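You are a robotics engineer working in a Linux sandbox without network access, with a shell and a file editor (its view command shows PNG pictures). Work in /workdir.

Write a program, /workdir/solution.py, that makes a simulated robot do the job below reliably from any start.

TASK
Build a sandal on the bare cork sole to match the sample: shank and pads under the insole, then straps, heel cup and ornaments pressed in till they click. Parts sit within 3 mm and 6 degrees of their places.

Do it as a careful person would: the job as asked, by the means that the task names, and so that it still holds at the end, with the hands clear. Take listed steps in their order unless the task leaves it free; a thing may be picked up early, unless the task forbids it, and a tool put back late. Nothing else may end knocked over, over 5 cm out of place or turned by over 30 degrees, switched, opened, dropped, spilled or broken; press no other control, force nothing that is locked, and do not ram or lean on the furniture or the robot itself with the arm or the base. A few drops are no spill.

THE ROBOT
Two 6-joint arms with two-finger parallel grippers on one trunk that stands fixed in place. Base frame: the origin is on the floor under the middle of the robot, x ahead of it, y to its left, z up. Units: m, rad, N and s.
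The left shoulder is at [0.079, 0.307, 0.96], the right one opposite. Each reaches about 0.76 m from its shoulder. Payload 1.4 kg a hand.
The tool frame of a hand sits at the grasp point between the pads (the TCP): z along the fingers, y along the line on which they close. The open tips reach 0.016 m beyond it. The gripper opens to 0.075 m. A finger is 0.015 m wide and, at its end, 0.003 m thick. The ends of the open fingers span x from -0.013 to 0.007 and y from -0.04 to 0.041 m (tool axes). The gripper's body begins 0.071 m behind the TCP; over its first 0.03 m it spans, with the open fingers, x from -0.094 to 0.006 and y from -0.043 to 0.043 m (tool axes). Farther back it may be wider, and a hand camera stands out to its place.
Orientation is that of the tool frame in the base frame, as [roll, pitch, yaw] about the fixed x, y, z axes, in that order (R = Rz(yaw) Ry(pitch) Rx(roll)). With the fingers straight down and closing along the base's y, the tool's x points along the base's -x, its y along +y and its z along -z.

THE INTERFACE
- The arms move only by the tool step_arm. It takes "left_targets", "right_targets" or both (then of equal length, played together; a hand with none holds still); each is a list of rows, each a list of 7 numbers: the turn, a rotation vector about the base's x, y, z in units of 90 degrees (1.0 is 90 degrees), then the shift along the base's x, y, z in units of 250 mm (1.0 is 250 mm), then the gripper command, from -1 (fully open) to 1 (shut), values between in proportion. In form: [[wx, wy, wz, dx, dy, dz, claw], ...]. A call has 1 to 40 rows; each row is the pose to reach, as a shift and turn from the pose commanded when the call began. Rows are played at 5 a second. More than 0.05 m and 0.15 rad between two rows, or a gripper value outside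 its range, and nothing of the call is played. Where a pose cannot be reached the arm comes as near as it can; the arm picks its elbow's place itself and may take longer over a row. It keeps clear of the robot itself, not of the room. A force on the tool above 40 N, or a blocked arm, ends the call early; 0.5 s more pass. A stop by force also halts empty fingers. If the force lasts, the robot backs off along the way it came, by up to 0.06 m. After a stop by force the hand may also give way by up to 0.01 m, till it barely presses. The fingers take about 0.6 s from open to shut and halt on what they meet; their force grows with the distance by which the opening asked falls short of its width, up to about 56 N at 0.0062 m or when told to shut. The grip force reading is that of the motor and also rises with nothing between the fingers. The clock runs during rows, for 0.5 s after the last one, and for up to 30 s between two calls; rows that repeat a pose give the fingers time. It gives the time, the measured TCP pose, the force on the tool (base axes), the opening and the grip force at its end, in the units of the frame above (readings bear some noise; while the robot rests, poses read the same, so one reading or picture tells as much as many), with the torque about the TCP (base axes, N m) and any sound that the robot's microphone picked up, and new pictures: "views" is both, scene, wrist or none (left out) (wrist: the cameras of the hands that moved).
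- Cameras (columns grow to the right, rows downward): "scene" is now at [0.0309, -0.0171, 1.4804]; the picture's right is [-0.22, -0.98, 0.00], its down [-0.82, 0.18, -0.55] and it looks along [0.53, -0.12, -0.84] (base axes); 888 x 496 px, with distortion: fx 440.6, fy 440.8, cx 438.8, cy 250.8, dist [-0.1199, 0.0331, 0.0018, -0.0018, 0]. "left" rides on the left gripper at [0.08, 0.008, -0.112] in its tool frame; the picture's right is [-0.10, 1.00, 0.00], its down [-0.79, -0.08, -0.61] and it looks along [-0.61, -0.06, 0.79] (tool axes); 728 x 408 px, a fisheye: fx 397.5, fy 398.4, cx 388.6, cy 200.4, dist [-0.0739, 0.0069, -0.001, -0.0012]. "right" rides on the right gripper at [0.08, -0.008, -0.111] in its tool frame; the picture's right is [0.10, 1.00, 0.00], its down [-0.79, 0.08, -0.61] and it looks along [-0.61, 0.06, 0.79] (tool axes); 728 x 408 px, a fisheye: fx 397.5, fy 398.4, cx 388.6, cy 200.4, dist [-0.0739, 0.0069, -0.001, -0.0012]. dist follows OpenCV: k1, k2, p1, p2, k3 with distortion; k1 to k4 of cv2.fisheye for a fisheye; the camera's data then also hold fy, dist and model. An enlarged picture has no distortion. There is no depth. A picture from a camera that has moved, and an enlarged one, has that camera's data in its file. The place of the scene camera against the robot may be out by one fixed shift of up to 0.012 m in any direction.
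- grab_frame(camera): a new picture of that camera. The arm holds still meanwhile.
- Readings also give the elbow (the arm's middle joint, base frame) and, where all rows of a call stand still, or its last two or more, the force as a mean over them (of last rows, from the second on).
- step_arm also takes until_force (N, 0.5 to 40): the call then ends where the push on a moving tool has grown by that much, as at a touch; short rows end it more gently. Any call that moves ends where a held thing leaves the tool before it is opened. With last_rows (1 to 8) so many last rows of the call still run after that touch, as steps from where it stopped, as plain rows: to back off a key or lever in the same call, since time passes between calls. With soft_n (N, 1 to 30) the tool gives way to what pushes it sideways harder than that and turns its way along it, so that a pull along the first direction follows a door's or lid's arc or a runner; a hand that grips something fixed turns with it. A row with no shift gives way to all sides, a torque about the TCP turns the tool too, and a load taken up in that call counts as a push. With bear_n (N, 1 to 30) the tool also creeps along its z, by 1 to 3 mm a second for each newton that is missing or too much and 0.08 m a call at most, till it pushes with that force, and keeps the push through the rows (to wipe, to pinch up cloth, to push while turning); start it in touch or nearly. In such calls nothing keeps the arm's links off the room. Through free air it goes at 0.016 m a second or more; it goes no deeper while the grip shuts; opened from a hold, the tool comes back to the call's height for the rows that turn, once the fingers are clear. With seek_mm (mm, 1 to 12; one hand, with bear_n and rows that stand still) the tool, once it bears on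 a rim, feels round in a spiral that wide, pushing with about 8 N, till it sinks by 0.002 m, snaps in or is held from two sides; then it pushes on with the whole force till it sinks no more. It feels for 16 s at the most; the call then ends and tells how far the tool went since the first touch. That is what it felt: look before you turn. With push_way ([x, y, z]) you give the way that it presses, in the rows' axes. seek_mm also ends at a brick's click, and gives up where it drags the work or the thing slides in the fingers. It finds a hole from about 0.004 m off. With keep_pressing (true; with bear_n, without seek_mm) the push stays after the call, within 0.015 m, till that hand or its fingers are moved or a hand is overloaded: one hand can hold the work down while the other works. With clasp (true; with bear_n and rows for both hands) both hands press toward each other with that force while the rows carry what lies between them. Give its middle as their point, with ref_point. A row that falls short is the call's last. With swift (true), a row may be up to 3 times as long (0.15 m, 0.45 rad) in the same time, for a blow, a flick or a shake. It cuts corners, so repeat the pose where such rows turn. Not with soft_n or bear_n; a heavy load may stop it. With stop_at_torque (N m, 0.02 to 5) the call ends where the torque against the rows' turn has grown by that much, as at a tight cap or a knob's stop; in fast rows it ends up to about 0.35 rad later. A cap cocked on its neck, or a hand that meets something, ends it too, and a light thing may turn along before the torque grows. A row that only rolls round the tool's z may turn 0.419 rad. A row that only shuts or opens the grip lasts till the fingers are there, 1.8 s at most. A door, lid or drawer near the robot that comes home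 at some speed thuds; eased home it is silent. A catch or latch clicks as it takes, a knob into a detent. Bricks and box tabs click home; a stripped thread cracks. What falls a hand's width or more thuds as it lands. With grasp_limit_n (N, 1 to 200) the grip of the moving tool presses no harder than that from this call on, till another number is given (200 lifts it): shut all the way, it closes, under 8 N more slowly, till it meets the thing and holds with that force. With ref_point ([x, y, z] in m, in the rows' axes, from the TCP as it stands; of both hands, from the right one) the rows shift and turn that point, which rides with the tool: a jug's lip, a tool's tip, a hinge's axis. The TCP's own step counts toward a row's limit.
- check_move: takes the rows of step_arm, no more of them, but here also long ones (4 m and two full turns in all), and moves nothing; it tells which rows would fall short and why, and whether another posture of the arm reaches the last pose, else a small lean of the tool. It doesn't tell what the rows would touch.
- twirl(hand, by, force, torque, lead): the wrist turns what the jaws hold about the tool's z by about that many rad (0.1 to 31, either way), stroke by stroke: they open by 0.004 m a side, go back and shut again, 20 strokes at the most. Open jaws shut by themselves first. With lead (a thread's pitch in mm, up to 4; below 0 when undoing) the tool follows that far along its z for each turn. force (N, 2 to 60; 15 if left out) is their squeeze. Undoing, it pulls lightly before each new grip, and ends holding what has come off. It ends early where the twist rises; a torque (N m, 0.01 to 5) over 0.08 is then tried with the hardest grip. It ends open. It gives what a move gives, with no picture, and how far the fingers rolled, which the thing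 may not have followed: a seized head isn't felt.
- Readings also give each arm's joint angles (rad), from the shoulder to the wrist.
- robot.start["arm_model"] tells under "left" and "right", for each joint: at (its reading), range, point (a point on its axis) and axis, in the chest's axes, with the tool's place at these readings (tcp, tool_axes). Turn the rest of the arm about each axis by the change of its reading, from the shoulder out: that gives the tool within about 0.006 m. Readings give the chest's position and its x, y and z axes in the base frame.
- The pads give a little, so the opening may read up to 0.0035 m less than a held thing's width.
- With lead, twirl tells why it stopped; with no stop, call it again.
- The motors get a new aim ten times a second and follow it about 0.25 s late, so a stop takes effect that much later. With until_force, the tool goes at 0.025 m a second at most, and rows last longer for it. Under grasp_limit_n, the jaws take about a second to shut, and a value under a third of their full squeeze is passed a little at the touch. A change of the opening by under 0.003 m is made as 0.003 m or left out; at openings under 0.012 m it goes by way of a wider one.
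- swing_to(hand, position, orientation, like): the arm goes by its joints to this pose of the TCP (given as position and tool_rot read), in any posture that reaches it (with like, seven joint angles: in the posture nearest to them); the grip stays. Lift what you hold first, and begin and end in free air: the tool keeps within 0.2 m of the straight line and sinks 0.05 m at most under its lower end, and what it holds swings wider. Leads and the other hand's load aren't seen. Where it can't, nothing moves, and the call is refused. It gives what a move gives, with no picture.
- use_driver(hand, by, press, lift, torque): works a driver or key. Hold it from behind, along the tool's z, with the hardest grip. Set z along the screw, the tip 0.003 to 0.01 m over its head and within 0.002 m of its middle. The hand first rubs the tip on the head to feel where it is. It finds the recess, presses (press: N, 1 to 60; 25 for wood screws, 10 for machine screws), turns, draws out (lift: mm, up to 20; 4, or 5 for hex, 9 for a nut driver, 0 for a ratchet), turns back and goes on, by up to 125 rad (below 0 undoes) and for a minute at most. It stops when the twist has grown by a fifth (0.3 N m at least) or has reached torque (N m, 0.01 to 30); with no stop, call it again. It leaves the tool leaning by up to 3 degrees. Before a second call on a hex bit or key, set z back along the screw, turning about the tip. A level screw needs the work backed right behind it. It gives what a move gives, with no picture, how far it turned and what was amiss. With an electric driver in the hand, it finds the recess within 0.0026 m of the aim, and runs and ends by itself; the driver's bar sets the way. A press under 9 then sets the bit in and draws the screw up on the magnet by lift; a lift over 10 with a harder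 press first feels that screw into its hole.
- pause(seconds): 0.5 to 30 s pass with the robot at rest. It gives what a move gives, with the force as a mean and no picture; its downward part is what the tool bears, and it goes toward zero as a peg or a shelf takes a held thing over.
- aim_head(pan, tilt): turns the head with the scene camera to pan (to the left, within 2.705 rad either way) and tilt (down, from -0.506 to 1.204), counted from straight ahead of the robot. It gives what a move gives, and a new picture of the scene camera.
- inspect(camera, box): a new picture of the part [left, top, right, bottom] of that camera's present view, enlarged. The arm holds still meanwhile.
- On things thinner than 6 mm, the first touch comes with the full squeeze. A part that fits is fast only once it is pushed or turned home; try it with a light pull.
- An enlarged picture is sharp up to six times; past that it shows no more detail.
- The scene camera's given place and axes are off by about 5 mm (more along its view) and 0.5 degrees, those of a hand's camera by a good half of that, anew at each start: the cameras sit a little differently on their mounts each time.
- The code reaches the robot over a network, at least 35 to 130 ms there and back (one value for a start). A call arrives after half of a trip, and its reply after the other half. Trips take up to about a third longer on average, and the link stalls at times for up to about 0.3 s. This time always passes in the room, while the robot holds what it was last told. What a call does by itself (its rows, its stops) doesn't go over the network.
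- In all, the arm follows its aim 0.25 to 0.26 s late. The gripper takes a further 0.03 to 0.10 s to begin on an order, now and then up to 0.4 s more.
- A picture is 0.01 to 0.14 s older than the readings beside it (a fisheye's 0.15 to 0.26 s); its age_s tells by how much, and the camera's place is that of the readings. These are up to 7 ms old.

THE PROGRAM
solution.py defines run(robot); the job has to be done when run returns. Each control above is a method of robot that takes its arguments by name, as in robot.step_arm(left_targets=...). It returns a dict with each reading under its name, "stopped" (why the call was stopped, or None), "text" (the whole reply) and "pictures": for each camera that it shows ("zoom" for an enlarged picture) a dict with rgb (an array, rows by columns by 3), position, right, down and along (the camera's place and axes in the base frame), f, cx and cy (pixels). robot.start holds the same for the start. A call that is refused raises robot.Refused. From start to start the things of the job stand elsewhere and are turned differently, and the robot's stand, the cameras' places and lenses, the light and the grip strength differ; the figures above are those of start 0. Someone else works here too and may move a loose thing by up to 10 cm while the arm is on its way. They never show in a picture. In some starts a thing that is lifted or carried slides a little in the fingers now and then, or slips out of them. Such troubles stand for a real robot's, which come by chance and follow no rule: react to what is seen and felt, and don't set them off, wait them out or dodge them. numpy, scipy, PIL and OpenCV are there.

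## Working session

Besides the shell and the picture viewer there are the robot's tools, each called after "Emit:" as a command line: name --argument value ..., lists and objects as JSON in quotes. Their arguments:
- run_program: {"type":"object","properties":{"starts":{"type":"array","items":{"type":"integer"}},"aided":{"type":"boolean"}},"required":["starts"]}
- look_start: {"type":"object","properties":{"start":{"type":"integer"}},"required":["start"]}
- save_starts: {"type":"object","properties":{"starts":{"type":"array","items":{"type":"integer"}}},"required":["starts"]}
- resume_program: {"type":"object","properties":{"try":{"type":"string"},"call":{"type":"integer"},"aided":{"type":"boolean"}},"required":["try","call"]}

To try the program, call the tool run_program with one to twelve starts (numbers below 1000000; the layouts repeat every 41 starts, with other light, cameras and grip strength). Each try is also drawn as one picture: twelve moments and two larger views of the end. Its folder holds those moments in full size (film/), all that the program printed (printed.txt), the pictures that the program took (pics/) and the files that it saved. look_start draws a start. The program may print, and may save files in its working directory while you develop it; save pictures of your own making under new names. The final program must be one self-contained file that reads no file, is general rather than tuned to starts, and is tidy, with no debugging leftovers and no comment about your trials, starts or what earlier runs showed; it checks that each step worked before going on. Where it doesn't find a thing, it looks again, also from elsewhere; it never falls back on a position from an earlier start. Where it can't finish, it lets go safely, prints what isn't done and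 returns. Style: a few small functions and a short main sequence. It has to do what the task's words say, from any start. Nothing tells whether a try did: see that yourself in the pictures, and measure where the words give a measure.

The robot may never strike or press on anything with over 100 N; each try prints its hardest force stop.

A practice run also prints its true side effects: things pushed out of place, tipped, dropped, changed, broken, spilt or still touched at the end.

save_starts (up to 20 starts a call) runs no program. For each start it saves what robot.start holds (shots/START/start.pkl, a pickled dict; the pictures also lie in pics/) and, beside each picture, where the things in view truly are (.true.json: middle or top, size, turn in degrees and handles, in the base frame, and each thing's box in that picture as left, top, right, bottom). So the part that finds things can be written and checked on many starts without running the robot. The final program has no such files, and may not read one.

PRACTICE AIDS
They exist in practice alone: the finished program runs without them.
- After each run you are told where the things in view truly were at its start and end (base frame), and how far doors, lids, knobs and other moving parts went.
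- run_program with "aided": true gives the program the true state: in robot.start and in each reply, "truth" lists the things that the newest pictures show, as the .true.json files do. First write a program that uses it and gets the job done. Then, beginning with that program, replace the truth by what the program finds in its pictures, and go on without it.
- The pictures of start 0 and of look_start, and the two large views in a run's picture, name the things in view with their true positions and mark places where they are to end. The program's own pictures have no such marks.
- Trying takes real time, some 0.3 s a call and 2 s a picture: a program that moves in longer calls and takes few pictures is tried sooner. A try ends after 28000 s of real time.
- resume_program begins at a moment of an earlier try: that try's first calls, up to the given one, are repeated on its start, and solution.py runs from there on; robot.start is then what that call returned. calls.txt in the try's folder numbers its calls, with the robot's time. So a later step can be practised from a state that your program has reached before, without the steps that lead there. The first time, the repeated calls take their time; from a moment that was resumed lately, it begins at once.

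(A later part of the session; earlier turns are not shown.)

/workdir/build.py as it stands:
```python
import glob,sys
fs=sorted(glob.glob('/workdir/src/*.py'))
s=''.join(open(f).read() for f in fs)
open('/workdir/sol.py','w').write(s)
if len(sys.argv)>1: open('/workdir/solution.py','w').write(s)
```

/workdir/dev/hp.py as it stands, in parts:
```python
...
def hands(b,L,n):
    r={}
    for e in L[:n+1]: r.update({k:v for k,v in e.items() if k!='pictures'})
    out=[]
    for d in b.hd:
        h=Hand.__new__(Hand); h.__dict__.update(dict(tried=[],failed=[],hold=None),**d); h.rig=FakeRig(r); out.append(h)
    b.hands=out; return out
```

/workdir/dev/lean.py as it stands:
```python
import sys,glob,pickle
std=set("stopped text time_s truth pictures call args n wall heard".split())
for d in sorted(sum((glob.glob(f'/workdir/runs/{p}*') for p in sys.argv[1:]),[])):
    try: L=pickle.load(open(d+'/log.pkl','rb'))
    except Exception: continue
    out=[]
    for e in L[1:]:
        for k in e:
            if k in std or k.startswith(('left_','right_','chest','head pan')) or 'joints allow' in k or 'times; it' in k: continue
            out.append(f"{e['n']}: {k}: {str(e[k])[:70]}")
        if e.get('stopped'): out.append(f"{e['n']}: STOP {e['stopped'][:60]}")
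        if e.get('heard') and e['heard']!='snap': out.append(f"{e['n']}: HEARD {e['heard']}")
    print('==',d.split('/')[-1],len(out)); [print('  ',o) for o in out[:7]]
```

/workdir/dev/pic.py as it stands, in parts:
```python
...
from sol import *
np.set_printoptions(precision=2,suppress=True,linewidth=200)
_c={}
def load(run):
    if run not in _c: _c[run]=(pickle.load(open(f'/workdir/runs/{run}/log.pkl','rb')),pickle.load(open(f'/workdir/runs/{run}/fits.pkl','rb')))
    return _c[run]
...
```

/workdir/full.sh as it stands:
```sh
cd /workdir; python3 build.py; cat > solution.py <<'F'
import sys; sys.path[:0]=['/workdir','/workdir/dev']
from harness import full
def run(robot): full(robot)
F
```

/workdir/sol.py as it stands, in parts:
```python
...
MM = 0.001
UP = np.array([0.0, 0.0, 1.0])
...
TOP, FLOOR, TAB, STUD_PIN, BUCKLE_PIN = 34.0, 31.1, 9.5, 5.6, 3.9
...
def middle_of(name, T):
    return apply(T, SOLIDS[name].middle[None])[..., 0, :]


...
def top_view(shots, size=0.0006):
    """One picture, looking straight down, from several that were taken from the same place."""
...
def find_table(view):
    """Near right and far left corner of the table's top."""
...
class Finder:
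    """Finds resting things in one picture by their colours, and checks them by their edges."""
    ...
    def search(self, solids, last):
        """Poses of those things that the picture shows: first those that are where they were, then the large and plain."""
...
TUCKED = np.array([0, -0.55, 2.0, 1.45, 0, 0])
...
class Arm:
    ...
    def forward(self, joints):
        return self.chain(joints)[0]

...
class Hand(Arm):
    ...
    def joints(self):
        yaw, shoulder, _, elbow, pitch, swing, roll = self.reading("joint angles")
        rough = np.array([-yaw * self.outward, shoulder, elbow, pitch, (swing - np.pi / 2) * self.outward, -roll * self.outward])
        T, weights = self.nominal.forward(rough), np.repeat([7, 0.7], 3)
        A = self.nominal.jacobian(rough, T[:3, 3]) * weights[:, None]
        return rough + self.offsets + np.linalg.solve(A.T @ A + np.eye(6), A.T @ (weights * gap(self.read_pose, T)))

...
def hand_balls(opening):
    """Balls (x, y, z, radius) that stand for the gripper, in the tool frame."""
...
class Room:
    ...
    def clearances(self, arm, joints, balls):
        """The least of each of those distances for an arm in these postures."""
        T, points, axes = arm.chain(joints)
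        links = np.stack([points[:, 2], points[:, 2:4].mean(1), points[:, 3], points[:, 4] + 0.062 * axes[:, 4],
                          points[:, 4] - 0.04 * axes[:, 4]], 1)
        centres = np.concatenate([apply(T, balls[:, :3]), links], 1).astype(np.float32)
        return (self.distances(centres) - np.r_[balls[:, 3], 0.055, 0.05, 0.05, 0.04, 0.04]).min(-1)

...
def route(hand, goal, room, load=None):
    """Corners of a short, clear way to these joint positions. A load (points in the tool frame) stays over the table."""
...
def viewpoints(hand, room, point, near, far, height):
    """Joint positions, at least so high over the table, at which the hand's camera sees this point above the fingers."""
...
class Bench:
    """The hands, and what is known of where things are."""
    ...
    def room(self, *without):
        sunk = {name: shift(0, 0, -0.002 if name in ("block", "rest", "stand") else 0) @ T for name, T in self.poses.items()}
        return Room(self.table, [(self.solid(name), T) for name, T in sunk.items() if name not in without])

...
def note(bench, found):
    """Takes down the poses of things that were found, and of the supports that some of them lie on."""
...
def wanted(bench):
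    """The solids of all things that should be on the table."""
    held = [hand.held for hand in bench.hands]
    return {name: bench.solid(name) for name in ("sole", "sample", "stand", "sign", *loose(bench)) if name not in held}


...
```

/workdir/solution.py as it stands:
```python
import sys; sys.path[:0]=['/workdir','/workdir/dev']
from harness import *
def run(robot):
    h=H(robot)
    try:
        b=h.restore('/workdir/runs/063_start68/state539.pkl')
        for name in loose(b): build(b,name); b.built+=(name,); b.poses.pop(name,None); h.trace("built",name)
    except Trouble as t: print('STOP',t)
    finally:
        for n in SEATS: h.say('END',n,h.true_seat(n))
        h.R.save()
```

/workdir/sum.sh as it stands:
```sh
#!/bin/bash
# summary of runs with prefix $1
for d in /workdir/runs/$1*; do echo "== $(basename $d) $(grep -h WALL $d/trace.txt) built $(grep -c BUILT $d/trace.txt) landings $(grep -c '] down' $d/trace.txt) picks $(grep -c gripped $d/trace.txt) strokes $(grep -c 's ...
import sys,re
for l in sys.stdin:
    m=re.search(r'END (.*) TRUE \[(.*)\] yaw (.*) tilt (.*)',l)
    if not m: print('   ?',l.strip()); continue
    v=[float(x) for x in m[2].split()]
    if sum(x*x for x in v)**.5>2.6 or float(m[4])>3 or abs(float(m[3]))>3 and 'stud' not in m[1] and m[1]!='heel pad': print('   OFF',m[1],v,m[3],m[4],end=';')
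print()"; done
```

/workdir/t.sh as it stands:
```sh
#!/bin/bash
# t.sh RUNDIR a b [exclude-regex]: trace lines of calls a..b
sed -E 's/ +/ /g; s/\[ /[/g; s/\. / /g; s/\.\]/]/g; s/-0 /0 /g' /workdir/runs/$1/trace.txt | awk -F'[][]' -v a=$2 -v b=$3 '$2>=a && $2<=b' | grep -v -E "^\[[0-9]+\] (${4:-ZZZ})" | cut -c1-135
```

```bash
cd /workdir && ./t.sh 074_start68 0 260 "sole|aim|hold|carrier|at grasp|landed|pressed|CHECK" | head -60
```

```text
[3] heel cup l q 0.01 n 393 [-0.8 -21.7 -0.3 -0.4 0.9 1.1]
[3] TROUBLE the heel cup is not where it was
[8] scan [52.2 9.5 74 ] {'heel cup': array([479., 2., 762])}
[10] heel cup r q 0.93 n 442 [4.3 4.7 -1.5 -0.5 -0.3 -0.5]
[10] large stud r q 0.95 n 333 [5.2 8.9 -0.7 -0.1 0 0.2]
[12] heel cup r q 0.87 n 440 [-0.9 0.1 2.1 0.7 0.2 -0.1]
[15] gripped heel cup 67.19999999999999 68.13250205314193 26.8
[21] put down [1.3 -0.7 1.8 -5.8 -3.2 -2.4]
[30] heel cup l q 0.95 n 440 [3.9 -5.1 2.1 -1 -1 0.1]
[30] large stud l q 0.98 n 361 [9 -2.1 0.7 0 -0.1 0 ]
[32] heel cup l q 0.94 n 449 [-0.2 0.9 -0.1 0.5 0.7 -0.1]
[35] gripped heel cup 61.6 62.96189521359446 25.6
[50] down [-0.8 0.9 -7.3 0.3 0.3 0.1] TRUE [-0.2 0.6 -7.6] yaw 0.0 tilt 2
[59] BUILT heel cup TRUE [-0.2 0.6 -0.1] yaw 0.0 tilt 0
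[64] evenness 0.7273190621814475 0.8401926444833626 28.0947744846344
[64] small stud r q 0.73 n 351 [3.5 0.7 -0.8 0 0 -0.1]
[64] buckle r q 0.00 n 17 [-1.1 1.1 -0.1 0 0 0 ]
[64] stand r q 0.93 n 380 [7.7 2.8 -7.6 -1.1 0.4 -0.1]
[66] evenness 0.9550617283950618 0.8326745718050066 28.113269805908203
[66] small stud r q 0.96 n 351 [5.7 0.3 -3.7 -0.1 -0.3 2.7]
[69] felt small stud [3.1 -0.1 2.4] [0.7, -0.1, 0.4]
[77] gripped small stud 12.7 14.00000013051193 26.8
[83] put down [-0.2 0 -1.3 6.8 4.7 1 ]
[91] evenness 1.0 0.9951321279554938 33.808785676956155
[91] small stud l q 1.00 n 404 [3.4 -6.4 0.4 1.8 -1.5 1.9]
[91] large stud l q 0.97 n 366 [-1.9 -1.5 0.4 -0.2 -0.2 0.1]
[93] evenness 0.978975032851511 0.9720067453625632 34.95200395584106
[93] small stud l q 0.98 n 411 [0.6 -0.3 0.3 -1 -1.5 0.1]
[96] felt small stud [-0.5 -1.6 1.3] [1.2, -1.1, 2.0]
[102] gripped small stud 12.7 14.00000013051193 27.7
[113] down [-0.2 -0.7 -8 -1.1 0.4 -0.3] TRUE [0.2 -0.2 -3.2] yaw 65.0 tilt 6
[117] part small stud l q 0.92 n 411 [-0.2 0.3 0.1 3.2 0.6 -0.5]
[117] unseated 0.539782387989186 TRUE [0.2 -0.2 1.4] yaw 66.0 tilt 0
[120] over [-1.3 0.3 6.1 3.7 -2.3 5.4] [0 0 -1]
[125] BUILT small stud TRUE [0.2 -0.2 0.4] yaw 65.0 tilt 0
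[130] buckle r q 0.78 n 314 [6.6 1.3 -3.5 0.1 0.4 1.6]
[130] stand r q 0.90 n 367 [0.7 -1.5 -4.6 -0.4 -0.1 -0.3]
[130] sign r q 1.00 n 466 [2.8 -0.1 -1.3 0 0.8 1.1]
[132] buckle r q 0.51 n 204 [1 -0.9 2.2 -0.3 -1.1 -0.5]
[132] TROUBLE the buckle is not where it was
[135] stand r q 0.94 n 468 [-5.5 -3.7 -0.8 -0.5 0.3 0.2]
[135] sign r q 0.86 n 324 [1.7 -2.3 -1.3 0.2 0.3 -0.7]
[135] large stud r q 0.96 n 50 [-3 3 0.1 0 0 0.1]
[135] scan [73.5 -15.6 74 ] {'buckle': array([733., -158., 757])}
[138] buckle r q 0.80 n 306 [2.7 2.8 -3.6 0.1 0.5 2.2]
[138] stand r q 0.83 n 324 [-2.3 4.9 -4.6 0.4 0.2 0.1]
[138] sign r q 0.99 n 445 [-2.5 2.7 -1 0.1 0.9 0.8]
[140] buckle r q 0.69 n 254 [-3 0.4 1.5 -0.2 0.1 0.3]
[143] felt buckle [2.9 0.8 1.6] [4.5, 1.2, -0.3]
[148] gripped buckle 26.7 27.45651277634088 25.8
[153] put down [0.9 -0.2 -1.2 7 -3 -1.6]
[161] buckle l q 0.82 n 409 [2.4 -8.2 -1.1 0.7 0 -0.9]
[161] large stud l q 0.97 n 352 [-2 1.6 0 -0.2 -0.2 0 ]
[163] buckle l q 0.82 n 408 [-0.3 0.4 1.3 -0.1 0.1 0.1]
[166] felt buckle [1.5 -1.3 0.7] [1.0, -0.7, 3.7]
[171] gripped buckle 27.3 28.239716150883055 25.4
[183] down [-0.2 0 -2.4 0 0.4 0.1] TRUE [-0.1 0.7 -1.8] yaw 0.0 tilt 1
[187] home 0.7416282642089093
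[187] part buckle l q 0.74 n 402 [-0.2 0.3 0.8 -0.7 0.8 0.1]
[187] unseated 0.9697819827214434 TRUE [-0.1 0.7 2.1] yaw 0.0 tilt 0
```

```bash
cd /workdir && ./full.sh && cp -r src bak/src_075
```

```text
(no output)
```

Emit:
run_program --starts '[85,87,88,92,93,94,95,96]' --aided true

```text
start 85: the program ran to its end; ended at 1247 s after 612 calls; force stops 0; side effects: none; picture: runs/075_start85/film.png
truly, at the start (base frame, m): cork sole middle [0.476, 0.166, 0.757], turned 178.0 degrees; shoe shank middle [0.53, 0.484, 0.755], turned -173.0 degrees; heel pad middle [0.478, 0.376, 0.744], turned -152.0 degrees; forefoot pad middle [0.651, 0.325, 0.744], turned 135.0 degrees; leather insole middle [0.33, 0.388, 0.756], turned 178.0 degrees; heel cup middle [0.504, -0.032, 0.763], turned 7.0 degrees; toe strap middle [0.355, 0.108, 0.749], turned 164.0 degrees; wide strap middle [0.356, 0.201, 0.757], turned -176.0 degrees; instep strap middle [0.398, -0.244, 0.753], turned -48.0 degrees; small dome stud middle [0.503, -0.273, 0.747], turned -101.0 degrees; sandal buckle middle [0.515, -0.116, 0.762], turned -171.0 degrees; large dome stud middle [0.333, -0.119, 0.747], turned -137.0 degrees; insole rest middle [0.331, 0.389, 0.747], turned -92.0 degrees; ornament stand middle [0.478, -0.121, 0.749], turned -81.0 degrees; finished sandal middle [0.603, 0.153, 0.795], turned 179.0 degrees; sample sign middle [0.64, -0.055, 0.765], turned -90.0 degrees
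truly, at the end (base frame, m): cork sole middle [0.475, 0.167, 0.757], turned 177.0 degrees; shoe shank middle [0.478, 0.184, 0.768], turned -3.0 degrees; heel pad middle [0.48, 0.257, 0.766], turned -149.0 degrees; forefoot pad middle [0.471, 0.113, 0.766], turned 177.0 degrees; leather insole middle [0.475, 0.167, 0.773], turned 177.0 degrees; heel cup middle [0.481, 0.266, 0.793], turned 177.0 degrees; toe strap middle [0.469, 0.093, 0.782], turned 178.0 degrees; wide strap middle [0.475, 0.137, 0.791], turned 177.0 degrees; instep strap middle [0.478, 0.189, 0.802], turned 177.0 degrees; small dome stud middle [0.469, 0.093, 0.802], turned -157.0 degrees; sandal buckle middle [0.475, 0.137, 0.818], turned 178.0 degrees; large dome stud middle [0.478, 0.189, 0.842], turned -80.0 degrees; vacuum flask middle [0.4, -0.62, 1.086], turned 0.0 degrees; insole rest middle [0.331, 0.389, 0.747], turned -92.0 degrees; flask cup middle [0.4, -0.62, 1.192], turned 0.0 degrees
small stud: the small stud is not at its place

start 87: the program ran to its end; ended at 1180 s after 599 calls; force stops 0; side effects: none; picture: runs/075_start87/film.png
truly, at the start (base frame, m): cork sole middle [0.469, -0.091, 0.757], turned -180.0 degrees; shoe shank middle [0.462, 0.169, 0.755], turned -174.0 degrees; heel pad middle [0.553, 0.22, 0.744], turned -76.0 degrees; forefoot pad middle [0.371, 0.332, 0.744], turned 178.0 degrees; leather insole middle [0.36, 0.187, 0.756], turned 175.0 degrees; heel cup middle [0.56, -0.279, 0.763], turned 119.0 degrees; toe strap middle [0.368, -0.093, 0.749], turned -60.0 degrees; wide strap middle [0.494, -0.562, 0.757], turned 99.0 degrees; instep strap middle [0.416, -0.358, 0.753], turned 154.0 degrees; small dome stud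 middle [0.334, -0.505, 0.747], turned -56.0 degrees; sandal buckle middle [0.633, -0.394, 0.762], turned 179.0 degrees; large dome stud middle [0.323, -0.469, 0.747], turned -7.0 degrees; insole rest middle [0.361, 0.188, 0.747], turned -95.0 degrees; shank block middle [0.462, 0.169, 0.746], turned -84.0 degrees; finished sandal middle [0.606, 0.017, 0.795], turned -178.0 degrees; ornament stand middle [0.595, -0.394, 0.749], turned -91.0 degrees
truly, at the end (base frame, m): cork sole middle [0.468, -0.091, 0.757], turned -180.0 degrees; shoe shank middle [0.469, -0.073, 0.768], turned 180.0 degrees; forefoot pad middle [0.468, -0.145, 0.766], turned 1.0 degrees; leather insole middle [0.468, -0.091, 0.773], turned 180.0 degrees; heel cup middle [0.469, 0.009, 0.793], turned -180.0 degrees; toe strap middle [0.466, -0.164, 0.782], turned 0.0 degrees; wide strap middle [0.47, -0.12, 0.791], turned 180.0 degrees; instep strap middle [0.47, -0.068, 0.802], turned 0.0 degrees; small dome stud middle [0.466, -0.164, 0.802], turned 34.0 degrees; sandal buckle middle [0.47, -0.12, 0.818], turned 180.0 degrees; large dome stud middle [0.47, -0.068, 0.842], turned 114.0 degrees; insole rest middle [0.361, 0.189, 0.747], turned -95.0 degrees
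instep strap: the instep strap is not where it was

start 88: the program ran to its end; ended at 91 s after 43 calls; force stops 0; side effects: none; picture: runs/075_start88/film.png
truly, at the start (base frame, m): cork sole middle [0.48, 0.275, 0.757], turned -178.0 degrees; shoe shank middle [0.511, 0.541, 0.755], turned -153.0 degrees; heel pad middle [0.357, 0.368, 0.744], turned 175.0 degrees; forefoot pad middle [0.373, 0.425, 0.744], turned -1.0 degrees; leather insole middle [0.364, 0.585, 0.756], turned -173.0 degrees; heel cup middle [0.381, 0.234, 0.763], turned 89.0 degrees; toe strap middle [0.554, -0.221, 0.749], turned -86.0 degrees; wide strap middle [0.559, 0.023, 0.757], turned -83.0 degrees; instep strap middle [0.317, -0.178, 0.753], turned -97.0 degrees; small dome stud middle [0.532, -0.15, 0.747], turned 81.0 degrees; sandal buckle middle [0.455, 0.003, 0.762], turned 178.0 degrees; large dome stud middle [0.391, -0.146, 0.747], turned -155.0 degrees; vacuum flask middle [0.4, -0.52, 1.086], turned 0.0 degrees; mug middle [0.36, -0.68, 1.007], turned 150.0 degrees; ornament stand middle [0.417, 0.004, 0.749], turned -92.0 degrees; finished sandal middle [0.614, 0.287, 0.795], turned 174.0 degrees
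truly, at the end (base frame, m): cork sole middle [0.48, 0.275, 0.757], turned -178.0 degrees; shoe shank middle [0.511, 0.541, 0.755], turned -153.0 degrees; heel pad middle [0.357, 0.368, 0.744], turned 175.0 degrees; forefoot pad middle [0.373, 0.425, 0.744], turned -1.0 degrees; leather insole middle [0.364, 0.585, 0.756], turned -173.0 degrees; heel cup middle [0.381, 0.234, 0.763], turned 89.0 degrees; toe strap middle [0.554, -0.221, 0.749], turned -86.0 degrees; wide strap middle [0.559, 0.023, 0.757], turned -83.0 degrees; instep strap middle [0.317, -0.178, 0.753], turned -97.0 degrees; small dome stud middle [0.532, -0.15, 0.747], turned 81.0 degrees; sandal buckle middle [0.455, 0.003, 0.762], turned 178.0 degrees; large dome stud middle [0.391, -0.146, 0.747], turned -155.0 degrees; vacuum flask middle [0.4, -0.52, 1.086], turned 0.0 degrees; flask cup middle [0.4, -0.52, 1.192], turned 0.0 degrees; mug middle [0.36, -0.68, 1.007], turned 150.0 degrees; insole rest middle [0.364, 0.586, 0.747], turned -83.0 degrees
truly, parts that move: top tool chest drawer slides from 0 (shut) to 375 (open) mm: 0 at the start, 0 to 0 on the way, 0 at the end
Stopped: a hand's camera does not make out the sole. Not fitted: shank, heel pad, forefoot pad, insole, toe strap, wide strap, instep strap, heel cup, small stud, buckle, large stud.

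start 92: the program ran to its end; ended at 1251 s after 636 calls; force stops 0; side effects: none; picture: runs/075_start92/film.png
truly, at the start (base frame, m): cork sole middle [0.362, -0.074, 0.757], turned -179.0 degrees; shoe shank middle [0.502, 0.154, 0.755], turned -156.0 degrees; heel pad middle [0.574, 0.153, 0.744], turned 15.0 degrees; forefoot pad middle [0.53, 0.327, 0.744], turned 57.0 degrees; leather insole middle [0.304, 0.241, 0.756], turned 171.0 degrees; heel cup middle [0.356, -0.269, 0.763], turned -13.0 degrees; toe strap middle [0.462, -0.147, 0.749], turned 92.0 degrees; wide strap middle [0.455, -0.574, 0.757], turned 113.0 degrees; instep strap middle [0.299, -0.457, 0.753], turned -107.0 degrees; small dome stud middle [0.283, -0.207, 0.747], turned -102.0 degrees; sandal buckle middle [0.497, -0.413, 0.762], turned 148.0 degrees; large dome stud middle [0.302, -0.351, 0.747], turned 3.0 degrees; insole rest middle [0.305, 0.242, 0.747], turned -99.0 degrees; shank block middle [0.502, 0.154, 0.746], turned -66.0 degrees; ornament stand middle [0.466, -0.393, 0.749], turned -122.0 degrees; sample sign middle [0.59, -0.305, 0.765], turned -90.0 degrees
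truly, at the end (base frame, m): cork sole middle [0.362, -0.075, 0.757], turned -179.0 degrees; shoe shank middle [0.363, -0.057, 0.768], turned -179.0 degrees; heel pad middle [0.361, 0.016, 0.766], turned -19.0 degrees; forefoot pad middle [0.362, -0.128, 0.766], turned 2.0 degrees; leather insole middle [0.362, -0.075, 0.773], turned -179.0 degrees; heel cup middle [0.361, 0.025, 0.793], turned -179.0 degrees; toe strap middle [0.361, -0.149, 0.782], turned -179.0 degrees; wide strap middle [0.364, -0.104, 0.791], turned -179.0 degrees; instep strap middle [0.363, -0.052, 0.802], turned -179.0 degrees; small dome stud middle [0.361, -0.149, 0.802], turned 86.0 degrees; sandal buckle middle [0.364, -0.104, 0.818], turned -179.0 degrees; large dome stud middle [0.363, -0.052, 0.842], turned 79.0 degrees; insole rest middle [0.305, 0.242, 0.747], turned -99.0 degrees
small stud: the small stud is not at its place
small stud: the small stud is not at its place

start 93: the program ran to its end; ended at 1616 s after 762 calls; force stops 0; side effects: none; picture: runs/075_start93/film.png
truly, at the start (base frame, m): cork sole middle [0.469, -0.091, 0.757], turned -180.0 degrees; shoe shank middle [0.581, 0.212, 0.755], turned -177.0 degrees; heel pad middle [0.347, 0.043, 0.744], turned -71.0 degrees; forefoot pad middle [0.591, 0.157, 0.744], turned 141.0 degrees; leather insole middle [0.343, 0.231, 0.756], turned 177.0 degrees; heel cup middle [0.475, -0.341, 0.763], turned -9.0 degrees; toe strap middle [0.36, -0.09, 0.749], turned 94.0 degrees; wide strap middle [0.553, -0.544, 0.757], turned 33.0 degrees; instep strap middle [0.368, -0.353, 0.753], turned 99.0 degrees; small dome stud middle [0.494, -0.241, 0.747], turned -24.0 degrees; sandal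 buckle middle [0.617, -0.432, 0.762], turned -177.0 degrees; large dome stud middle [0.626, -0.38, 0.747], turned -96.0 degrees; insole rest middle [0.343, 0.232, 0.747], turned -93.0 degrees; shank block middle [0.581, 0.212, 0.746], turned -87.0 degrees; ornament stand middle [0.579, -0.434, 0.749], turned -87.0 degrees; finished sandal middle [0.61, -0.104, 0.795], turned -177.0 degrees
truly, at the end (base frame, m): cork sole middle [0.453, -0.098, 0.757], turned -177.0 degrees; heel pad middle [0.449, -0.008, 0.766], turned -49.0 degrees; forefoot pad middle [0.455, -0.152, 0.766], turned 3.0 degrees; leather insole middle [0.453, -0.098, 0.773], turned -177.0 degrees; heel cup middle [0.449, 0.002, 0.793], turned -177.0 degrees; toe strap middle [0.454, -0.172, 0.782], turned 3.0 degrees; wide strap middle [0.456, -0.128, 0.791], turned -178.0 degrees; instep strap middle [0.454, -0.076, 0.802], turned -178.0 degrees; small dome stud middle [0.454, -0.172, 0.802], turned 36.0 degrees; sandal buckle middle [0.456, -0.128, 0.818], turned -178.0 degrees; large dome stud middle [0.454, -0.076, 0.842], turned 171.0 degrees; insole rest middle [0.343, 0.232, 0.747], turned -93.0 degrees
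shank: the fingers missed the shank
large stud: the large stud is not at its place
large stud: the large stud is not at its place
large stud: it slipped out of the fingers

start 94: the program ran to its end; ended at 1329 s after 674 calls; force stops 0; side effects: none; picture: runs/075_start94/film.png
truly, at the start (base frame, m): cork sole middle [0.417, -0.076, 0.757], turned 50.0 degrees; shoe shank middle [0.574, 0.149, 0.755], turned 155.0 degrees; heel pad middle [0.606, 0.349, 0.744], turned 2.0 degrees; forefoot pad middle [0.434, 0.102, 0.744], turned -134.0 degrees; leather insole middle [0.34, 0.25, 0.756], turned 179.0 degrees; heel cup middle [0.551, -0.277, 0.763], turned 136.0 degrees; toe strap middle [0.344, -0.244, 0.749], turned 180.0 degrees; wide strap middle [0.39, -0.515, 0.757], turned -101.0 degrees; instep strap middle [0.372, -0.386, 0.753], turned -105.0 degrees; small dome stud middle [0.628, -0.417, 0.747], turned 95.0 degrees; sandal buckle middle [0.572, -0.375, 0.762], turned 180.0 degrees; large dome stud middle [0.492, -0.467, 0.747], turned -83.0 degrees; insole rest middle [0.34, 0.251, 0.747], turned -91.0 degrees; ornament stand middle [0.535, -0.375, 0.749], turned -90.0 degrees; shank block middle [0.574, 0.149, 0.746], turned -115.0 degrees; finished sandal middle [0.62, -0.047, 0.795], turned -179.0 degrees
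truly, at the end (base frame, m): cork sole middle [0.417, -0.077, 0.757], turned 49.0 degrees; heel pad middle [0.484, -0.136, 0.766], turned -162.0 degrees; forefoot pad middle [0.376, -0.041, 0.766], turned -131.0 degrees; leather insole middle [0.416, -0.077, 0.773], turned 49.0 degrees; heel cup middle [0.491, -0.143, 0.793], turned 49.0 degrees; toe strap middle [0.363, -0.026, 0.782], turned -131.0 degrees; wide strap middle [0.393, -0.058, 0.791], turned 49.0 degrees; instep strap middle [0.432, -0.093, 0.802], turned -131.0 degrees; small dome stud middle [0.363, -0.026, 0.802], turned -117.0 degrees; sandal buckle middle [0.393, -0.058, 0.818], turned -131.0 degrees; large dome stud middle [0.432, -0.093, 0.842], turned 42.0 degrees; insole rest middle [0.341, 0.251, 0.747], turned -91.0 degrees
heel cup: the fingers missed the heel cup
heel cup: the heel cup does not sit right
heel cup: it slipped out of the fingers
small stud: the small stud is not at its place

start 95: the program ran to its end; ended at 1227 s after 611 calls; force stops 0; side effects: none; picture: runs/075_start95/film.png
truly, at the start (base frame, m): cork sole middle [0.45, 0.01, 0.757], turned -180.0 degrees; shoe shank middle [0.412, 0.35, 0.755], turned 168.0 degrees; heel pad middle [0.517, 0.468, 0.744], turned 97.0 degrees; forefoot pad middle [0.382, 0.458, 0.744], turned 74.0 degrees; leather insole middle [0.292, 0.415, 0.756], turned -177.0 degrees; heel cup middle [0.449, -0.325, 0.763], turned -26.0 degrees; toe strap middle [0.244, -0.272, 0.749], turned -128.0 degrees; wide strap middle [0.308, -0.05, 0.757], turned -153.0 degrees; instep strap middle [0.346, -0.315, 0.753], turned -78.0 degrees; small dome stud middle [0.237, -0.201, 0.747], turned -56.0 degrees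; sandal buckle middle [0.545, -0.224, 0.762], turned 176.0 degrees; large dome stud middle [0.307, -0.169, 0.747], turned -120.0 degrees; shank block middle [0.412, 0.35, 0.746], turned -102.0 degrees; finished sandal middle [0.576, 0.125, 0.795], turned -179.0 degrees; insole rest middle [0.292, 0.416, 0.747], turned -87.0 degrees; ornament stand middle [0.508, -0.222, 0.749], turned -94.0 degrees
truly, at the end (base frame, m): cork sole middle [0.449, 0.009, 0.757], turned -180.0 degrees; shoe shank middle [0.45, 0.027, 0.768], turned 0.0 degrees; heel pad middle [0.449, 0.099, 0.766], turned 63.0 degrees; forefoot pad middle [0.448, -0.045, 0.766], turned 0.0 degrees; leather insole middle [0.448, 0.009, 0.773], turned -180.0 degrees; heel cup middle [0.449, 0.109, 0.793], turned 180.0 degrees; toe strap middle [0.446, -0.065, 0.782], turned -180.0 degrees; wide strap middle [0.45, -0.021, 0.791], turned -180.0 degrees; instep strap middle [0.451, 0.031, 0.802], turned 0.0 degrees; small dome stud middle [0.446, -0.065, 0.802], turned -145.0 degrees; sandal buckle middle [0.45, -0.021, 0.818], turned 180.0 degrees; large dome stud middle [0.451, 0.031, 0.842], turned -75.0 degrees; insole rest middle [0.292, 0.416, 0.747], turned -87.0 degrees; vacuum flask middle [0.35, -0.67, 1.086], turned 0.0 degrees; shank block middle [0.412, 0.35, 0.746], turned -102.0 degrees
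forefoot pad: the forefoot pad is not where it was

start 96: the program ran to its end; ended at 1065 s after 526 calls; force stops 0; side effects: none; picture: runs/075_start96/film.png
truly, at the start (base frame, m): cork sole middle [0.384, 0.025, 0.757], turned 178.0 degrees; shoe shank middle [0.407, 0.232, 0.755], turned 160.0 degrees; heel pad middle [0.513, 0.374, 0.744], turned 117.0 degrees; forefoot pad middle [0.433, 0.357, 0.744], turned 49.0 degrees; leather insole middle [0.283, 0.297, 0.756], turned -179.0 degrees; heel cup middle [0.368, -0.199, 0.763], turned 23.0 degrees; toe strap middle [0.264, -0.159, 0.749], turned -50.0 degrees; wide strap middle [0.367, -0.347, 0.757], turned 73.0 degrees; instep strap middle [0.275, -0.325, 0.753], turned 2.0 degrees; small dome stud middle [0.281, -0.078, 0.747], turned -65.0 degrees; sandal buckle middle [0.536, -0.352, 0.762], turned 163.0 degrees; large dome stud middle [0.278, -0.396, 0.747], turned -177.0 degrees; shank block middle [0.407, 0.232, 0.746], turned -110.0 degrees; insole rest middle [0.283, 0.298, 0.747], turned -89.0 degrees; finished sandal middle [0.548, 0.008, 0.795], turned 180.0 degrees; sample sign middle [0.59, -0.205, 0.765], turned -90.0 degrees
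truly, at the end (base frame, m): cork sole middle [0.384, 0.025, 0.757], turned 178.0 degrees; shoe shank middle [0.387, 0.042, 0.768], turned -2.0 degrees; heel pad middle [0.387, 0.115, 0.766], turned 7.0 degrees; forefoot pad middle [0.383, -0.03, 0.766], turned -1.0 degrees; leather insole middle [0.384, 0.024, 0.773], turned 179.0 degrees; heel cup middle [0.388, 0.124, 0.793], turned 178.0 degrees; toe strap middle [0.38, -0.049, 0.782], turned -2.0 degrees; wide strap middle [0.385, -0.005, 0.791], turned -2.0 degrees; instep strap middle [0.387, 0.047, 0.802], turned 179.0 degrees; small dome stud middle [0.38, -0.049, 0.802], turned -171.0 degrees; sandal buckle middle [0.385, -0.005, 0.818], turned 178.0 degrees; large dome stud middle [0.387, 0.047, 0.842], turned 45.0 degrees; insole rest middle [0.283, 0.298, 0.747], turned -89.0 degrees; shank block middle [0.407, 0.232, 0.746], turned -110.0 degrees
wide strap: the wide strap is not where it was
```

```bash
cd /workdir; sed -i "s/grep -c 'stroke 0.8'/grep -c 'stroke 1.0'/" sum.sh; ./sum.sh 075; python3 dev/lean.py 075 | grep -v "so far"; ./t.sh 075_start88 0 50 | head -40
```

```text
== 075_start85 [612] WALL 1309 MB 470 built 11 landings 16 picks 18 strokes 1
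[475] TROUBLE the small stud is not at its place

== 075_start87 [599] WALL 1222 MB 512 built 11 landings 15 picks 19 strokes 2
[383] TROUBLE the instep strap is not where it was

== 075_start88 [43] WALL 159 MB 437 built 0 landings 0 picks 0 strokes 0
   OFF shank [30.0, 248.8, -13.1] 25.0 0;   OFF heel pad [-120.5, 2.6, -22.6] -7.0 0;   OFF forefoot pad [-108.5, 204.1, -22.6] -3.0 0;   OFF insole [-116.0, 310.0, -17.1] 5.0 0;   OFF toe strap [73.8, -421.8, -33.2] -88.0 90;   OFF wide strap [76.3, -222.0, -34.1] -85.0 90;   OFF instep strap [-164.2, -475.2, -49.2] 81.0 90;   OFF heel cup [-96.3, -140.2, -30.1] 87.0 90;   OFF small stud [51.8, -350.8, -54.6] 79.0 0;   OFF buckle [-27.7, -242.0, -54.9] -4.0 0;   OFF large stud [-90.2, -443.2, -94.6] 23.0 0;
== 075_start92 [636] WALL 1252 MB 469 built 11 landings 16 picks 22 strokes 0
[461] TROUBLE the small stud is not at its place
[486] TROUBLE the small stud is not at its place

== 075_start93 [762] WALL 1547 MB 521 built 11 landings 14 picks 24 strokes 1
[81] TROUBLE the fingers missed the shank
[634] TROUBLE the large stud is not at its place
[695] TROUBLE the large stud is not at its place
[714] TROUBLE it slipped out of the fingers

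== 075_start94 [674] WALL 1411 MB 485 built 11 landings 15 picks 21 strokes 0
[390] TROUBLE the fingers missed the heel cup
[467] TROUBLE the heel cup does not sit right
[476] TROUBLE it slipped out of the fingers
[556] TROUBLE the small stud is not at its place

== 075_start95 [611] WALL 1250 MB 463 built 11 landings 14 picks 16 strokes 4
[146] TROUBLE the forefoot pad is not where it was

== 075_start96 [526] WALL 1139 MB 472 built 11 landings 11 picks 17 strokes 1
[280] TROUBLE the wide strap is not where it was

== 075_start85 0
== 075_start87 0
== 075_start88 0
== 075_start92 0
== 075_start93 71
   678: stopped in row 5 (right hand): the arm was blocked (hand on something outside); the commanded pose is
   678: STOP stopped in row 5 (right hand): the arm was blocked (hand on 
== 075_start94 2
   475: stopped in row 6 (right hand): the held thing left the tool; the commanded pose is now the measured o
   475: STOP stopped in row 6 (right hand): the held thing left the tool;
== 075_start95 1
   262: right hand out of reach, approached as far as the arm can: row 6 (row 6: the arm would meet the robot's body; short by 0.006 m an
== 075_start96 0
[16] calibration l q 0.88 n 774 [-21 4 -3.4 0.8 1.7 3.7]
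[19] calibration l q 0.94 n 640 [-3.8 3.5 -1.6 -0.4 0.2 0.1]
[22] calibration l q 0.92 n 651 [1.8 -2.3 -1.2 -0.1 0.3 -0.2]
[25] calibration l q 0.88 n 674 [-7.5 -0.5 0.1 0.2 1 -0.4]
[28] calibration l q 0.96 n 654 [4 -1.9 1.1 0 -0.8 -0.1]
[31] calibration l q 0.95 n 729 [-4.4 1.2 0.7 -0.2 0.2 -0.1]
[43] END shank TRUE [30 248.8 -13.1] yaw 25.0 tilt 0
[43] END heel pad TRUE [-120.5 2.6 -22.6] yaw -7.0 tilt 0
[43] END forefoot pad TRUE [-108.5 204.1 -22.6] yaw -3.0 tilt 0
[43] END insole TRUE [-116 310 -17.1] yaw 5.0 tilt 0
[43] END toe strap TRUE [73.8 -421.8 -33.2] yaw -88.0 tilt 90
[43] END wide strap TRUE [76.3 -222 -34.1] yaw -85.0 tilt 90
[43] END instep strap TRUE [-164.2 -475.2 -49.2] yaw 81.0 tilt 90
[43] END heel cup TRUE [-96.3 -140.2 -30.1] yaw 87.0 tilt 90
[43] END small stud TRUE [51.8 -350.8 -54.6] yaw 79.0 tilt 0
[43] END buckle TRUE [-27.7 -242 -54.9] yaw -4.0 tilt 0
[43] END large stud TRUE [-90.2 -443.2 -94.6] yaw 23.0 tilt 0
[43] WALL 159 MB 437
```

```bash
cd /workdir && sed -n 28,46p runs/075_start88/calls.txt | cut -c1-150; sed -n '/^def viewpoints/,/^def [a-z]*(/p;/^def route/,/^def [a-z]*(/p' src/60_plan.py
```

```text
28 70.6 s inspect
29 76.3 s step_arm
30 78.3 s step_arm
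31 78.4 s inspect
32 84.9 s step_arm
33 86.1 s step_arm
34 89.5 s aim_head
35 89.7 s inspect
36 89.8 s inspect
37 89.9 s inspect
38 90.0 s inspect
39 90.1 s inspect
40 90.2 s inspect
41 90.4 s inspect
42 90.5 s inspect
43 90.6 s inspect
def route(hand, goal, room, load=None):
    """Corners of a short, clear way to these joint positions. A load (points in the tool frame) stays over the table."""
    def lifts(joints):
        raised = [hand.inverse(shift(0, 0, h) @ hand.forward(joints)) for h in (0.03, 0.06, 0.1, 0.15)]
        return [joints] + [u for u, play in raised if play > 0.04]

    def drawn_in(joints, part):
        return joints + part * (TUCKED - joints) * [0, 1, 1, 1, 1, 0]

    start, best = hand.joints, (np.inf, None)
    balls = hand_balls(round(max(hand.width, hand.opening)))
    balls = balls if load is None else np.r_[balls, np.c_[load, np.zeros(len(load))]]
    for a, b, part in itertools.product(lifts(start), lifts(goal), (0, 0.25, 0.55, 1)):
        corners = np.array([start, a, drawn_in(a, part), drawn_in(b, part), b, goal])
        run = np.r_[0, np.cumsum(np.abs(np.diff(corners, axis=0)) @ [0.4, 0.4, 0.3, 0.2, 0.2, 0.08])]
        if run[-1] < best[0]:
            at = np.linspace(0, run[-1], int(run[-1] / 0.015) + 2)
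            path = np.stack([np.interp(at, run, joint) for joint in corners.T], 1)
            free = room.clearances(hand, path, balls).T
            ends = np.minimum(free[0], free[-1])
            margins = np.minimum((0.035, 0.025, 0.025), ends + (1, 0.01, 1))
            touches = (free < np.minimum(ends, 0.002) - 0.001).sum(0)
            cost = run[-1] + 800 * (np.maximum(margins - free, 0) ** 2).sum() + touches @ (10, 20, 10)
            if load is not None:
                cost += 2 * np.maximum(room.table[0] + 0.04 - hand.forward(path)[:, :2, 3], 0).sum()
            best = min(best, (cost, [c for c, step in zip(corners[1:], np.diff(run)) if step > 1e-6] or [goal]), key=lambda b: b[0])
    if best[0] > 20:
        raise Trouble("there is no clear way")
    return best[1]


def viewpoints(hand, room, point, near, far, height):
def viewpoints(hand, room, point, near, far, height):
    """Joint positions, at least so high over the table, at which the hand's camera sees this point above the fingers."""
    middle, spread = np.array([0, 0.4, 1.5, 0.7, 0, 0]), np.array([1.4, 0.8, 1.0, 0.75, 0.6, 1.8])
    joints = middle + spread * np.random.default_rng(0).uniform(-1, 1, (120000, 6))
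    local = apply(inv(hand.forward(joints) @ hand.mount), np.array([point]))[:, 0]
    distance = np.linalg.norm(local, axis=1)
    joints = joints[(unit(local) @ unit(np.array([0, -0.17, 1])) > 0.993) & (distance > near) & (distance < far)]
    free, above = room.clearance(hand, joints, hand_balls(OPEN))
    tools = hand.forward(joints)
    return joints[(free > 0.04) & (above > height) & (tools[:, 2, 2] < -0.6) & ((tools @ hand.mount)[:, 2, 2] < -0.6)]
```

```bash
cd /workdir/dev && cat > dbg88.py <<'E'
from pic import *
L,F=load('075_start88')
class R:
    start=L[0]; Refused=Exception
R.start=dict(L[0]); R.start['pictures']={k:dict(v,rgb=cv2.imdecode(v['jpg'],1)) for k,v in L[0]['pictures'].items()}
b=Bench(R())
zs=[dict(e['pictures']['zoom'],rgb=cv2.imdecode(e['pictures']['zoom']['jpg'],1)) for e in L[:16] if e['call']=='inspect'][:9]
view=top_view(zs); b.table=find_table(view); print(b.table)
note(b,Finder(view,b.table).search(wanted(b),{}))
print({n:middle_of(n,T).round(3) for n,T in b.poses.items()})
for e in L[:34]: b.rig.readings.update({k:v for k,v in e.items() if k!='pictures'})
h=b.hands[1]; print(h.joints,b.hands[0].joints)
spots=viewpoints(h,b.room(),b.poses['sole'][:3,3]+TOP*MM*UP,.2,.34,.09); print(len(spots)); print(spots[:8])
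for g in spots[:8]:
    try: print(len(route(h,g,b.room())))
    except Trouble as t: print(t)
print(b.room().clearances(h,h.joints[None],hand_balls(75)))
E
python3 dbg88.py
```

```text
[[ 0.28 -0.34]
 [ 0.7   0.86]]
{'sole': array([0.5 , 0.27, 0.76]), 'sample': array([0.63, 0.29, 0.79]), 'heel pad': array([0.37, 0.37, 0.74]), 'forefoot pad': array([0.39, 0.42, 0.74]), 'insole': array([0.38, 0.58, 0.76]), 'rest': array([0.38, 0.58, 0.75]), 'buckle': array([0.47, 0.  , 0.76]), 'shank': array([0.53, 0.54, 0.76]), 'block': array([0.53, 0.54, 0.75]), 'stand': array([0.43, 0.  , 0.75]), 'sign': array([0.65, 0.04, 0.77]), 'toe strap': array([ 0.57, -0.22,  0.75]), 'instep strap': array([ 0.34, -0.18,  0.75]), 'wide strap': array([0.58, 0.02, 0.76]), 'heel cup': array([0.4 , 0.23, 0.76]), 'large stud': array([ 0.41, -0.15,  0.75]), 'small stud': array([ 0.55, -0.15,  0.75])}
[-1.1  -0.55  2.    1.44 -0.   -0.  ] [ 1.1  -0.55  1.99  1.47  0.02 -0.06]
2
[[ 0.92  1.02  0.69  0.93 -0.09 -1.02]
 [ 0.92  0.98  1.03  0.51 -0.06  1.78]]
there is no clear way
there is no clear way
[[0.3 ]
 [0.02]
 [0.27]]
```

```bash
cd /workdir/dev && cat >> dbg88.py <<'E'
room=b.room(); g=spots[0]
def drawn_in(j,part): return j+part*(TUCKED-j)*[0,1,1,1,1,0]
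c=np.array([h.joints,drawn_in(h.joints,1),drawn_in(g,1),g])
path=np.concatenate([np.linspace(c[i],c[i+1],14) for i in range(1,3)])
print(np.c_[path[:,:3],room.clearances(h,path,hand_balls(75)).T,h.forward(path)[:,:3,3]].round(3))
for far in (.34,.38,.42,.46): print(far,len(viewpoints(h,b.room(),b.poses['sole'][:3,3]+TOP*MM*UP,.2,far,.09)))
E
sed -i 's/precision=2/precision=3/' pic.py; python3 dbg88.py | tail -33; grep -h -E "calibration r|residuals" ../runs/058_start47/trace.txt | head
```

```text
 [0.272]]
[[-1.098 -0.55   2.     0.3    0.022  0.272  0.12  -0.418  1.03 ]
 [-0.943 -0.55   2.     0.299  0.021  0.271  0.135 -0.41   1.03 ]
 [-0.788 -0.55   2.     0.298  0.02   0.27   0.149 -0.399  1.03 ]
 [-0.633 -0.55   2.     0.298  0.002  0.27   0.162 -0.388  1.031]
 [-0.478 -0.55   2.     0.297  0.015  0.269  0.173 -0.374  1.031]
 [-0.323 -0.55   2.     0.297  0.026  0.269  0.184 -0.359  1.031]
 [-0.168 -0.55   2.     0.297  0.028  0.269  0.192 -0.343  1.031]
 [-0.014 -0.55   2.     0.297  0.029  0.269  0.199 -0.325  1.032]
 [ 0.141 -0.55   2.     0.296  0.044  0.268  0.203 -0.306  1.032]
 [ 0.296 -0.55   2.     0.296  0.066  0.268  0.205 -0.286  1.033]
 [ 0.451 -0.55   2.     0.289  0.083  0.269  0.204 -0.265  1.033]
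 [ 0.606 -0.55   2.     0.284  0.084  0.269  0.201 -0.243  1.034]
 [ 0.761 -0.55   2.     0.278  0.103  0.269  0.194 -0.222  1.035]
 [ 0.916 -0.55   2.     0.273  0.122  0.269  0.183 -0.201  1.035]
 [ 0.916 -0.55   2.     0.273  0.122  0.269  0.183 -0.201  1.035]
 [ 0.916 -0.429  1.899  0.277  0.132  0.28   0.205 -0.175  1.047]
 [ 0.916 -0.308  1.798  0.286  0.141  0.287  0.228 -0.147  1.054]
 [ 0.916 -0.187  1.697  0.302  0.144  0.291  0.252 -0.118  1.059]
 [ 0.916 -0.065  1.596  0.312  0.143  0.29   0.276 -0.089  1.059]
 [ 0.916  0.056  1.495  0.301  0.124  0.286  0.3   -0.059  1.056]
 [ 0.916  0.177  1.394  0.268  0.148  0.278  0.323 -0.03   1.049]
 [ 0.916  0.298  1.293  0.249  0.167  0.267  0.347 -0.002  1.038]
 [ 0.916  0.419  1.192  0.231  0.156  0.252  0.369  0.026  1.023]
 [ 0.916  0.54   1.091  0.205  0.154  0.233  0.391  0.052  1.005]
 [ 0.916  0.661  0.99   0.207  0.174  0.211  0.411  0.076  0.984]
 [ 0.916  0.782  0.888  0.193  0.192  0.187  0.429  0.098  0.96 ]
 [ 0.916  0.904  0.787  0.142  0.184  0.159  0.446  0.119  0.933]
 [ 0.916  1.025  0.686  0.107  0.161  0.129  0.461  0.136  0.904]]
0.34 2
0.38 5
0.42 8
0.46 11
[35] calibration r q 0.94 n 585 [ 0.7 20.2 18.2  2.7 -5.9  2.1]
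[38] calibration r q 0.87 n 588 [-6.8 -8.  -3.8 -0.9  0.4 -0.3]
[40] calibration r q 0.90 n 709 [-3.2  0.9 -1.4 -0.2 -0.1 -0. ]
[42] calibration r q 0.82 n 619 [-3.2 -1.3 -1.8 -0.3 -0.  -0. ]
[44] calibration r q 0.89 n 696 [-0.4  0.8  0.4 -0.  -0.2 -0.1]
[46] calibration r q 0.90 n 712 [-0.9 -0.7 -2.1 -0.2  0.  -0. ]
[46] residuals [0.8 1.  0.7 0.6 0.6 0.5]
```

```bash
cd /workdir && ls shots | wc -l; python3 - <<'E'
import json,glob,collections
D=collections.defaultdict(list)
for s in range(30):
    things={}
    for f in glob.glob(f'shots/{s}/pics/*.true.json'):
        j=json.load(open(f)); 
        for t in (j if isinstance(j,list) else j.get('things',j.get('truth',[]))): things[t['name']]=t
    sign=things.get('sample sign')
    extra={k:v for k,v in things.items() if any(w in k for w in('flask','mug','chest','cup')) and 'heel' not in k}
    if extra: print(s,sign and sign['centre'][:2],{k[:8]:(v['centre'],v.get('size')) for k,v in extra.items() if 'drawer' not in k and 'flask cup' not in k})
E
grep -n "TABLE_SIZE" src/*.py | head -3; python3 - <<'E'
import pickle,glob,sys
sys.path[:0]=['/workdir']
import numpy as np
S=set()
for d in sorted(glob.glob('/workdir/runs/0[5-7]*')):
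    f=sorted(glob.glob(d+'/state*.pkl'))
    if f:
        try: t=pickle.load(open(f[0],'rb'))['table']; S.add((int(d.split('start')[1])%41,tuple((t[0]*20).round()/20)))
        except Exception as e: pass
print([(a,float(x),float(y)) for a,(x,y) in sorted(S)])
E
```

```text
30
1 None {'vacuum f': ([0.4, -0.82, 1.086], [0.076, 0.076, 0.253])}
4 None {'vacuum f': ([0.4, -0.67, 1.086], [0.076, 0.076, 0.253])}
6 None {'vacuum f': ([0.4, -0.52, 1.086], [0.076, 0.076, 0.253]), 'mug': ([0.36, -0.68, 1.007], [0.116, 0.078, 0.095])}
11 None {'vacuum f': ([0.4, -0.87, 1.086], [0.076, 0.076, 0.253])}
16 None {'vacuum f': ([0.3, -0.72, 1.086], [0.076, 0.076, 0.253])}
25 None {'vacuum f': ([0.35, -0.82, 1.086], [0.076, 0.076, 0.253])}
27 None {'vacuum f': ([0.5, -0.62, 1.086], [0.076, 0.076, 0.253]), 'mug': ([0.46, -0.78, 1.007], [0.116, 0.078, 0.095])}
src/40_find.py:5:TABLE_Z, TABLE_SIZE = 0.74, np.array([0.42, 1.2])
src/40_find.py:114:    deep, wide = np.rint(TABLE_SIZE / step).astype(int)
src/40_find.py:121:    corner = np.array([grid[shadow, 0, 0] - step - TABLE_SIZE[0], grid[0, column, 1]])
[(0, 0.35, -0.75), (0, 0.4, -0.75), (1, 0.25, -0.65), (2, 0.3, -0.6), (3, 0.25, -0.45), (3, 0.3, -0.45), (4, 0.25, -0.5), (4, 0.25, -0.45), (4, 0.3, -0.45), (5, 0.25, -0.7), (5, 0.3, -0.7), (6, 0.25, -0.35), (6, 0.3, -0.35), (7, 0.25, -0.55), (7, 0.25, -0.5), (8, 0.2, -0.7), (8, 0.2, -0.65), (9, 0.3, -0.55), (9, 0.35, -0.6), (10, 0.25, -0.7), (11, 0.25, -0.7), (11, 0.3, -0.7), (12, 0.25, -0.65), (12, 0.3, -0.65), (13, 0.2, -0.5), (13, 0.25, -0.5), (13, 0.25, -0.4), (14, 0.2, -0.6), (14, 0.25, -0.6), (15, 0.15, -0.55), (16, 0.2, -0.5), (17, 0.2, -0.5), (18, 0.2, -0.6), (19, 0.2, -0.5), (20, 0.3, -0.55), (21, 0.15, -0.6), (22, 0.3, -0.6), (23, 0.2, -0.65), (24, 0.3, -0.65), (25, 0.25, -0.65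), (26, 0.25, -0.5), (27, 0.35, -0.45), (28, 0.25, -0.55), (29, 0.3, -0.55)]
```

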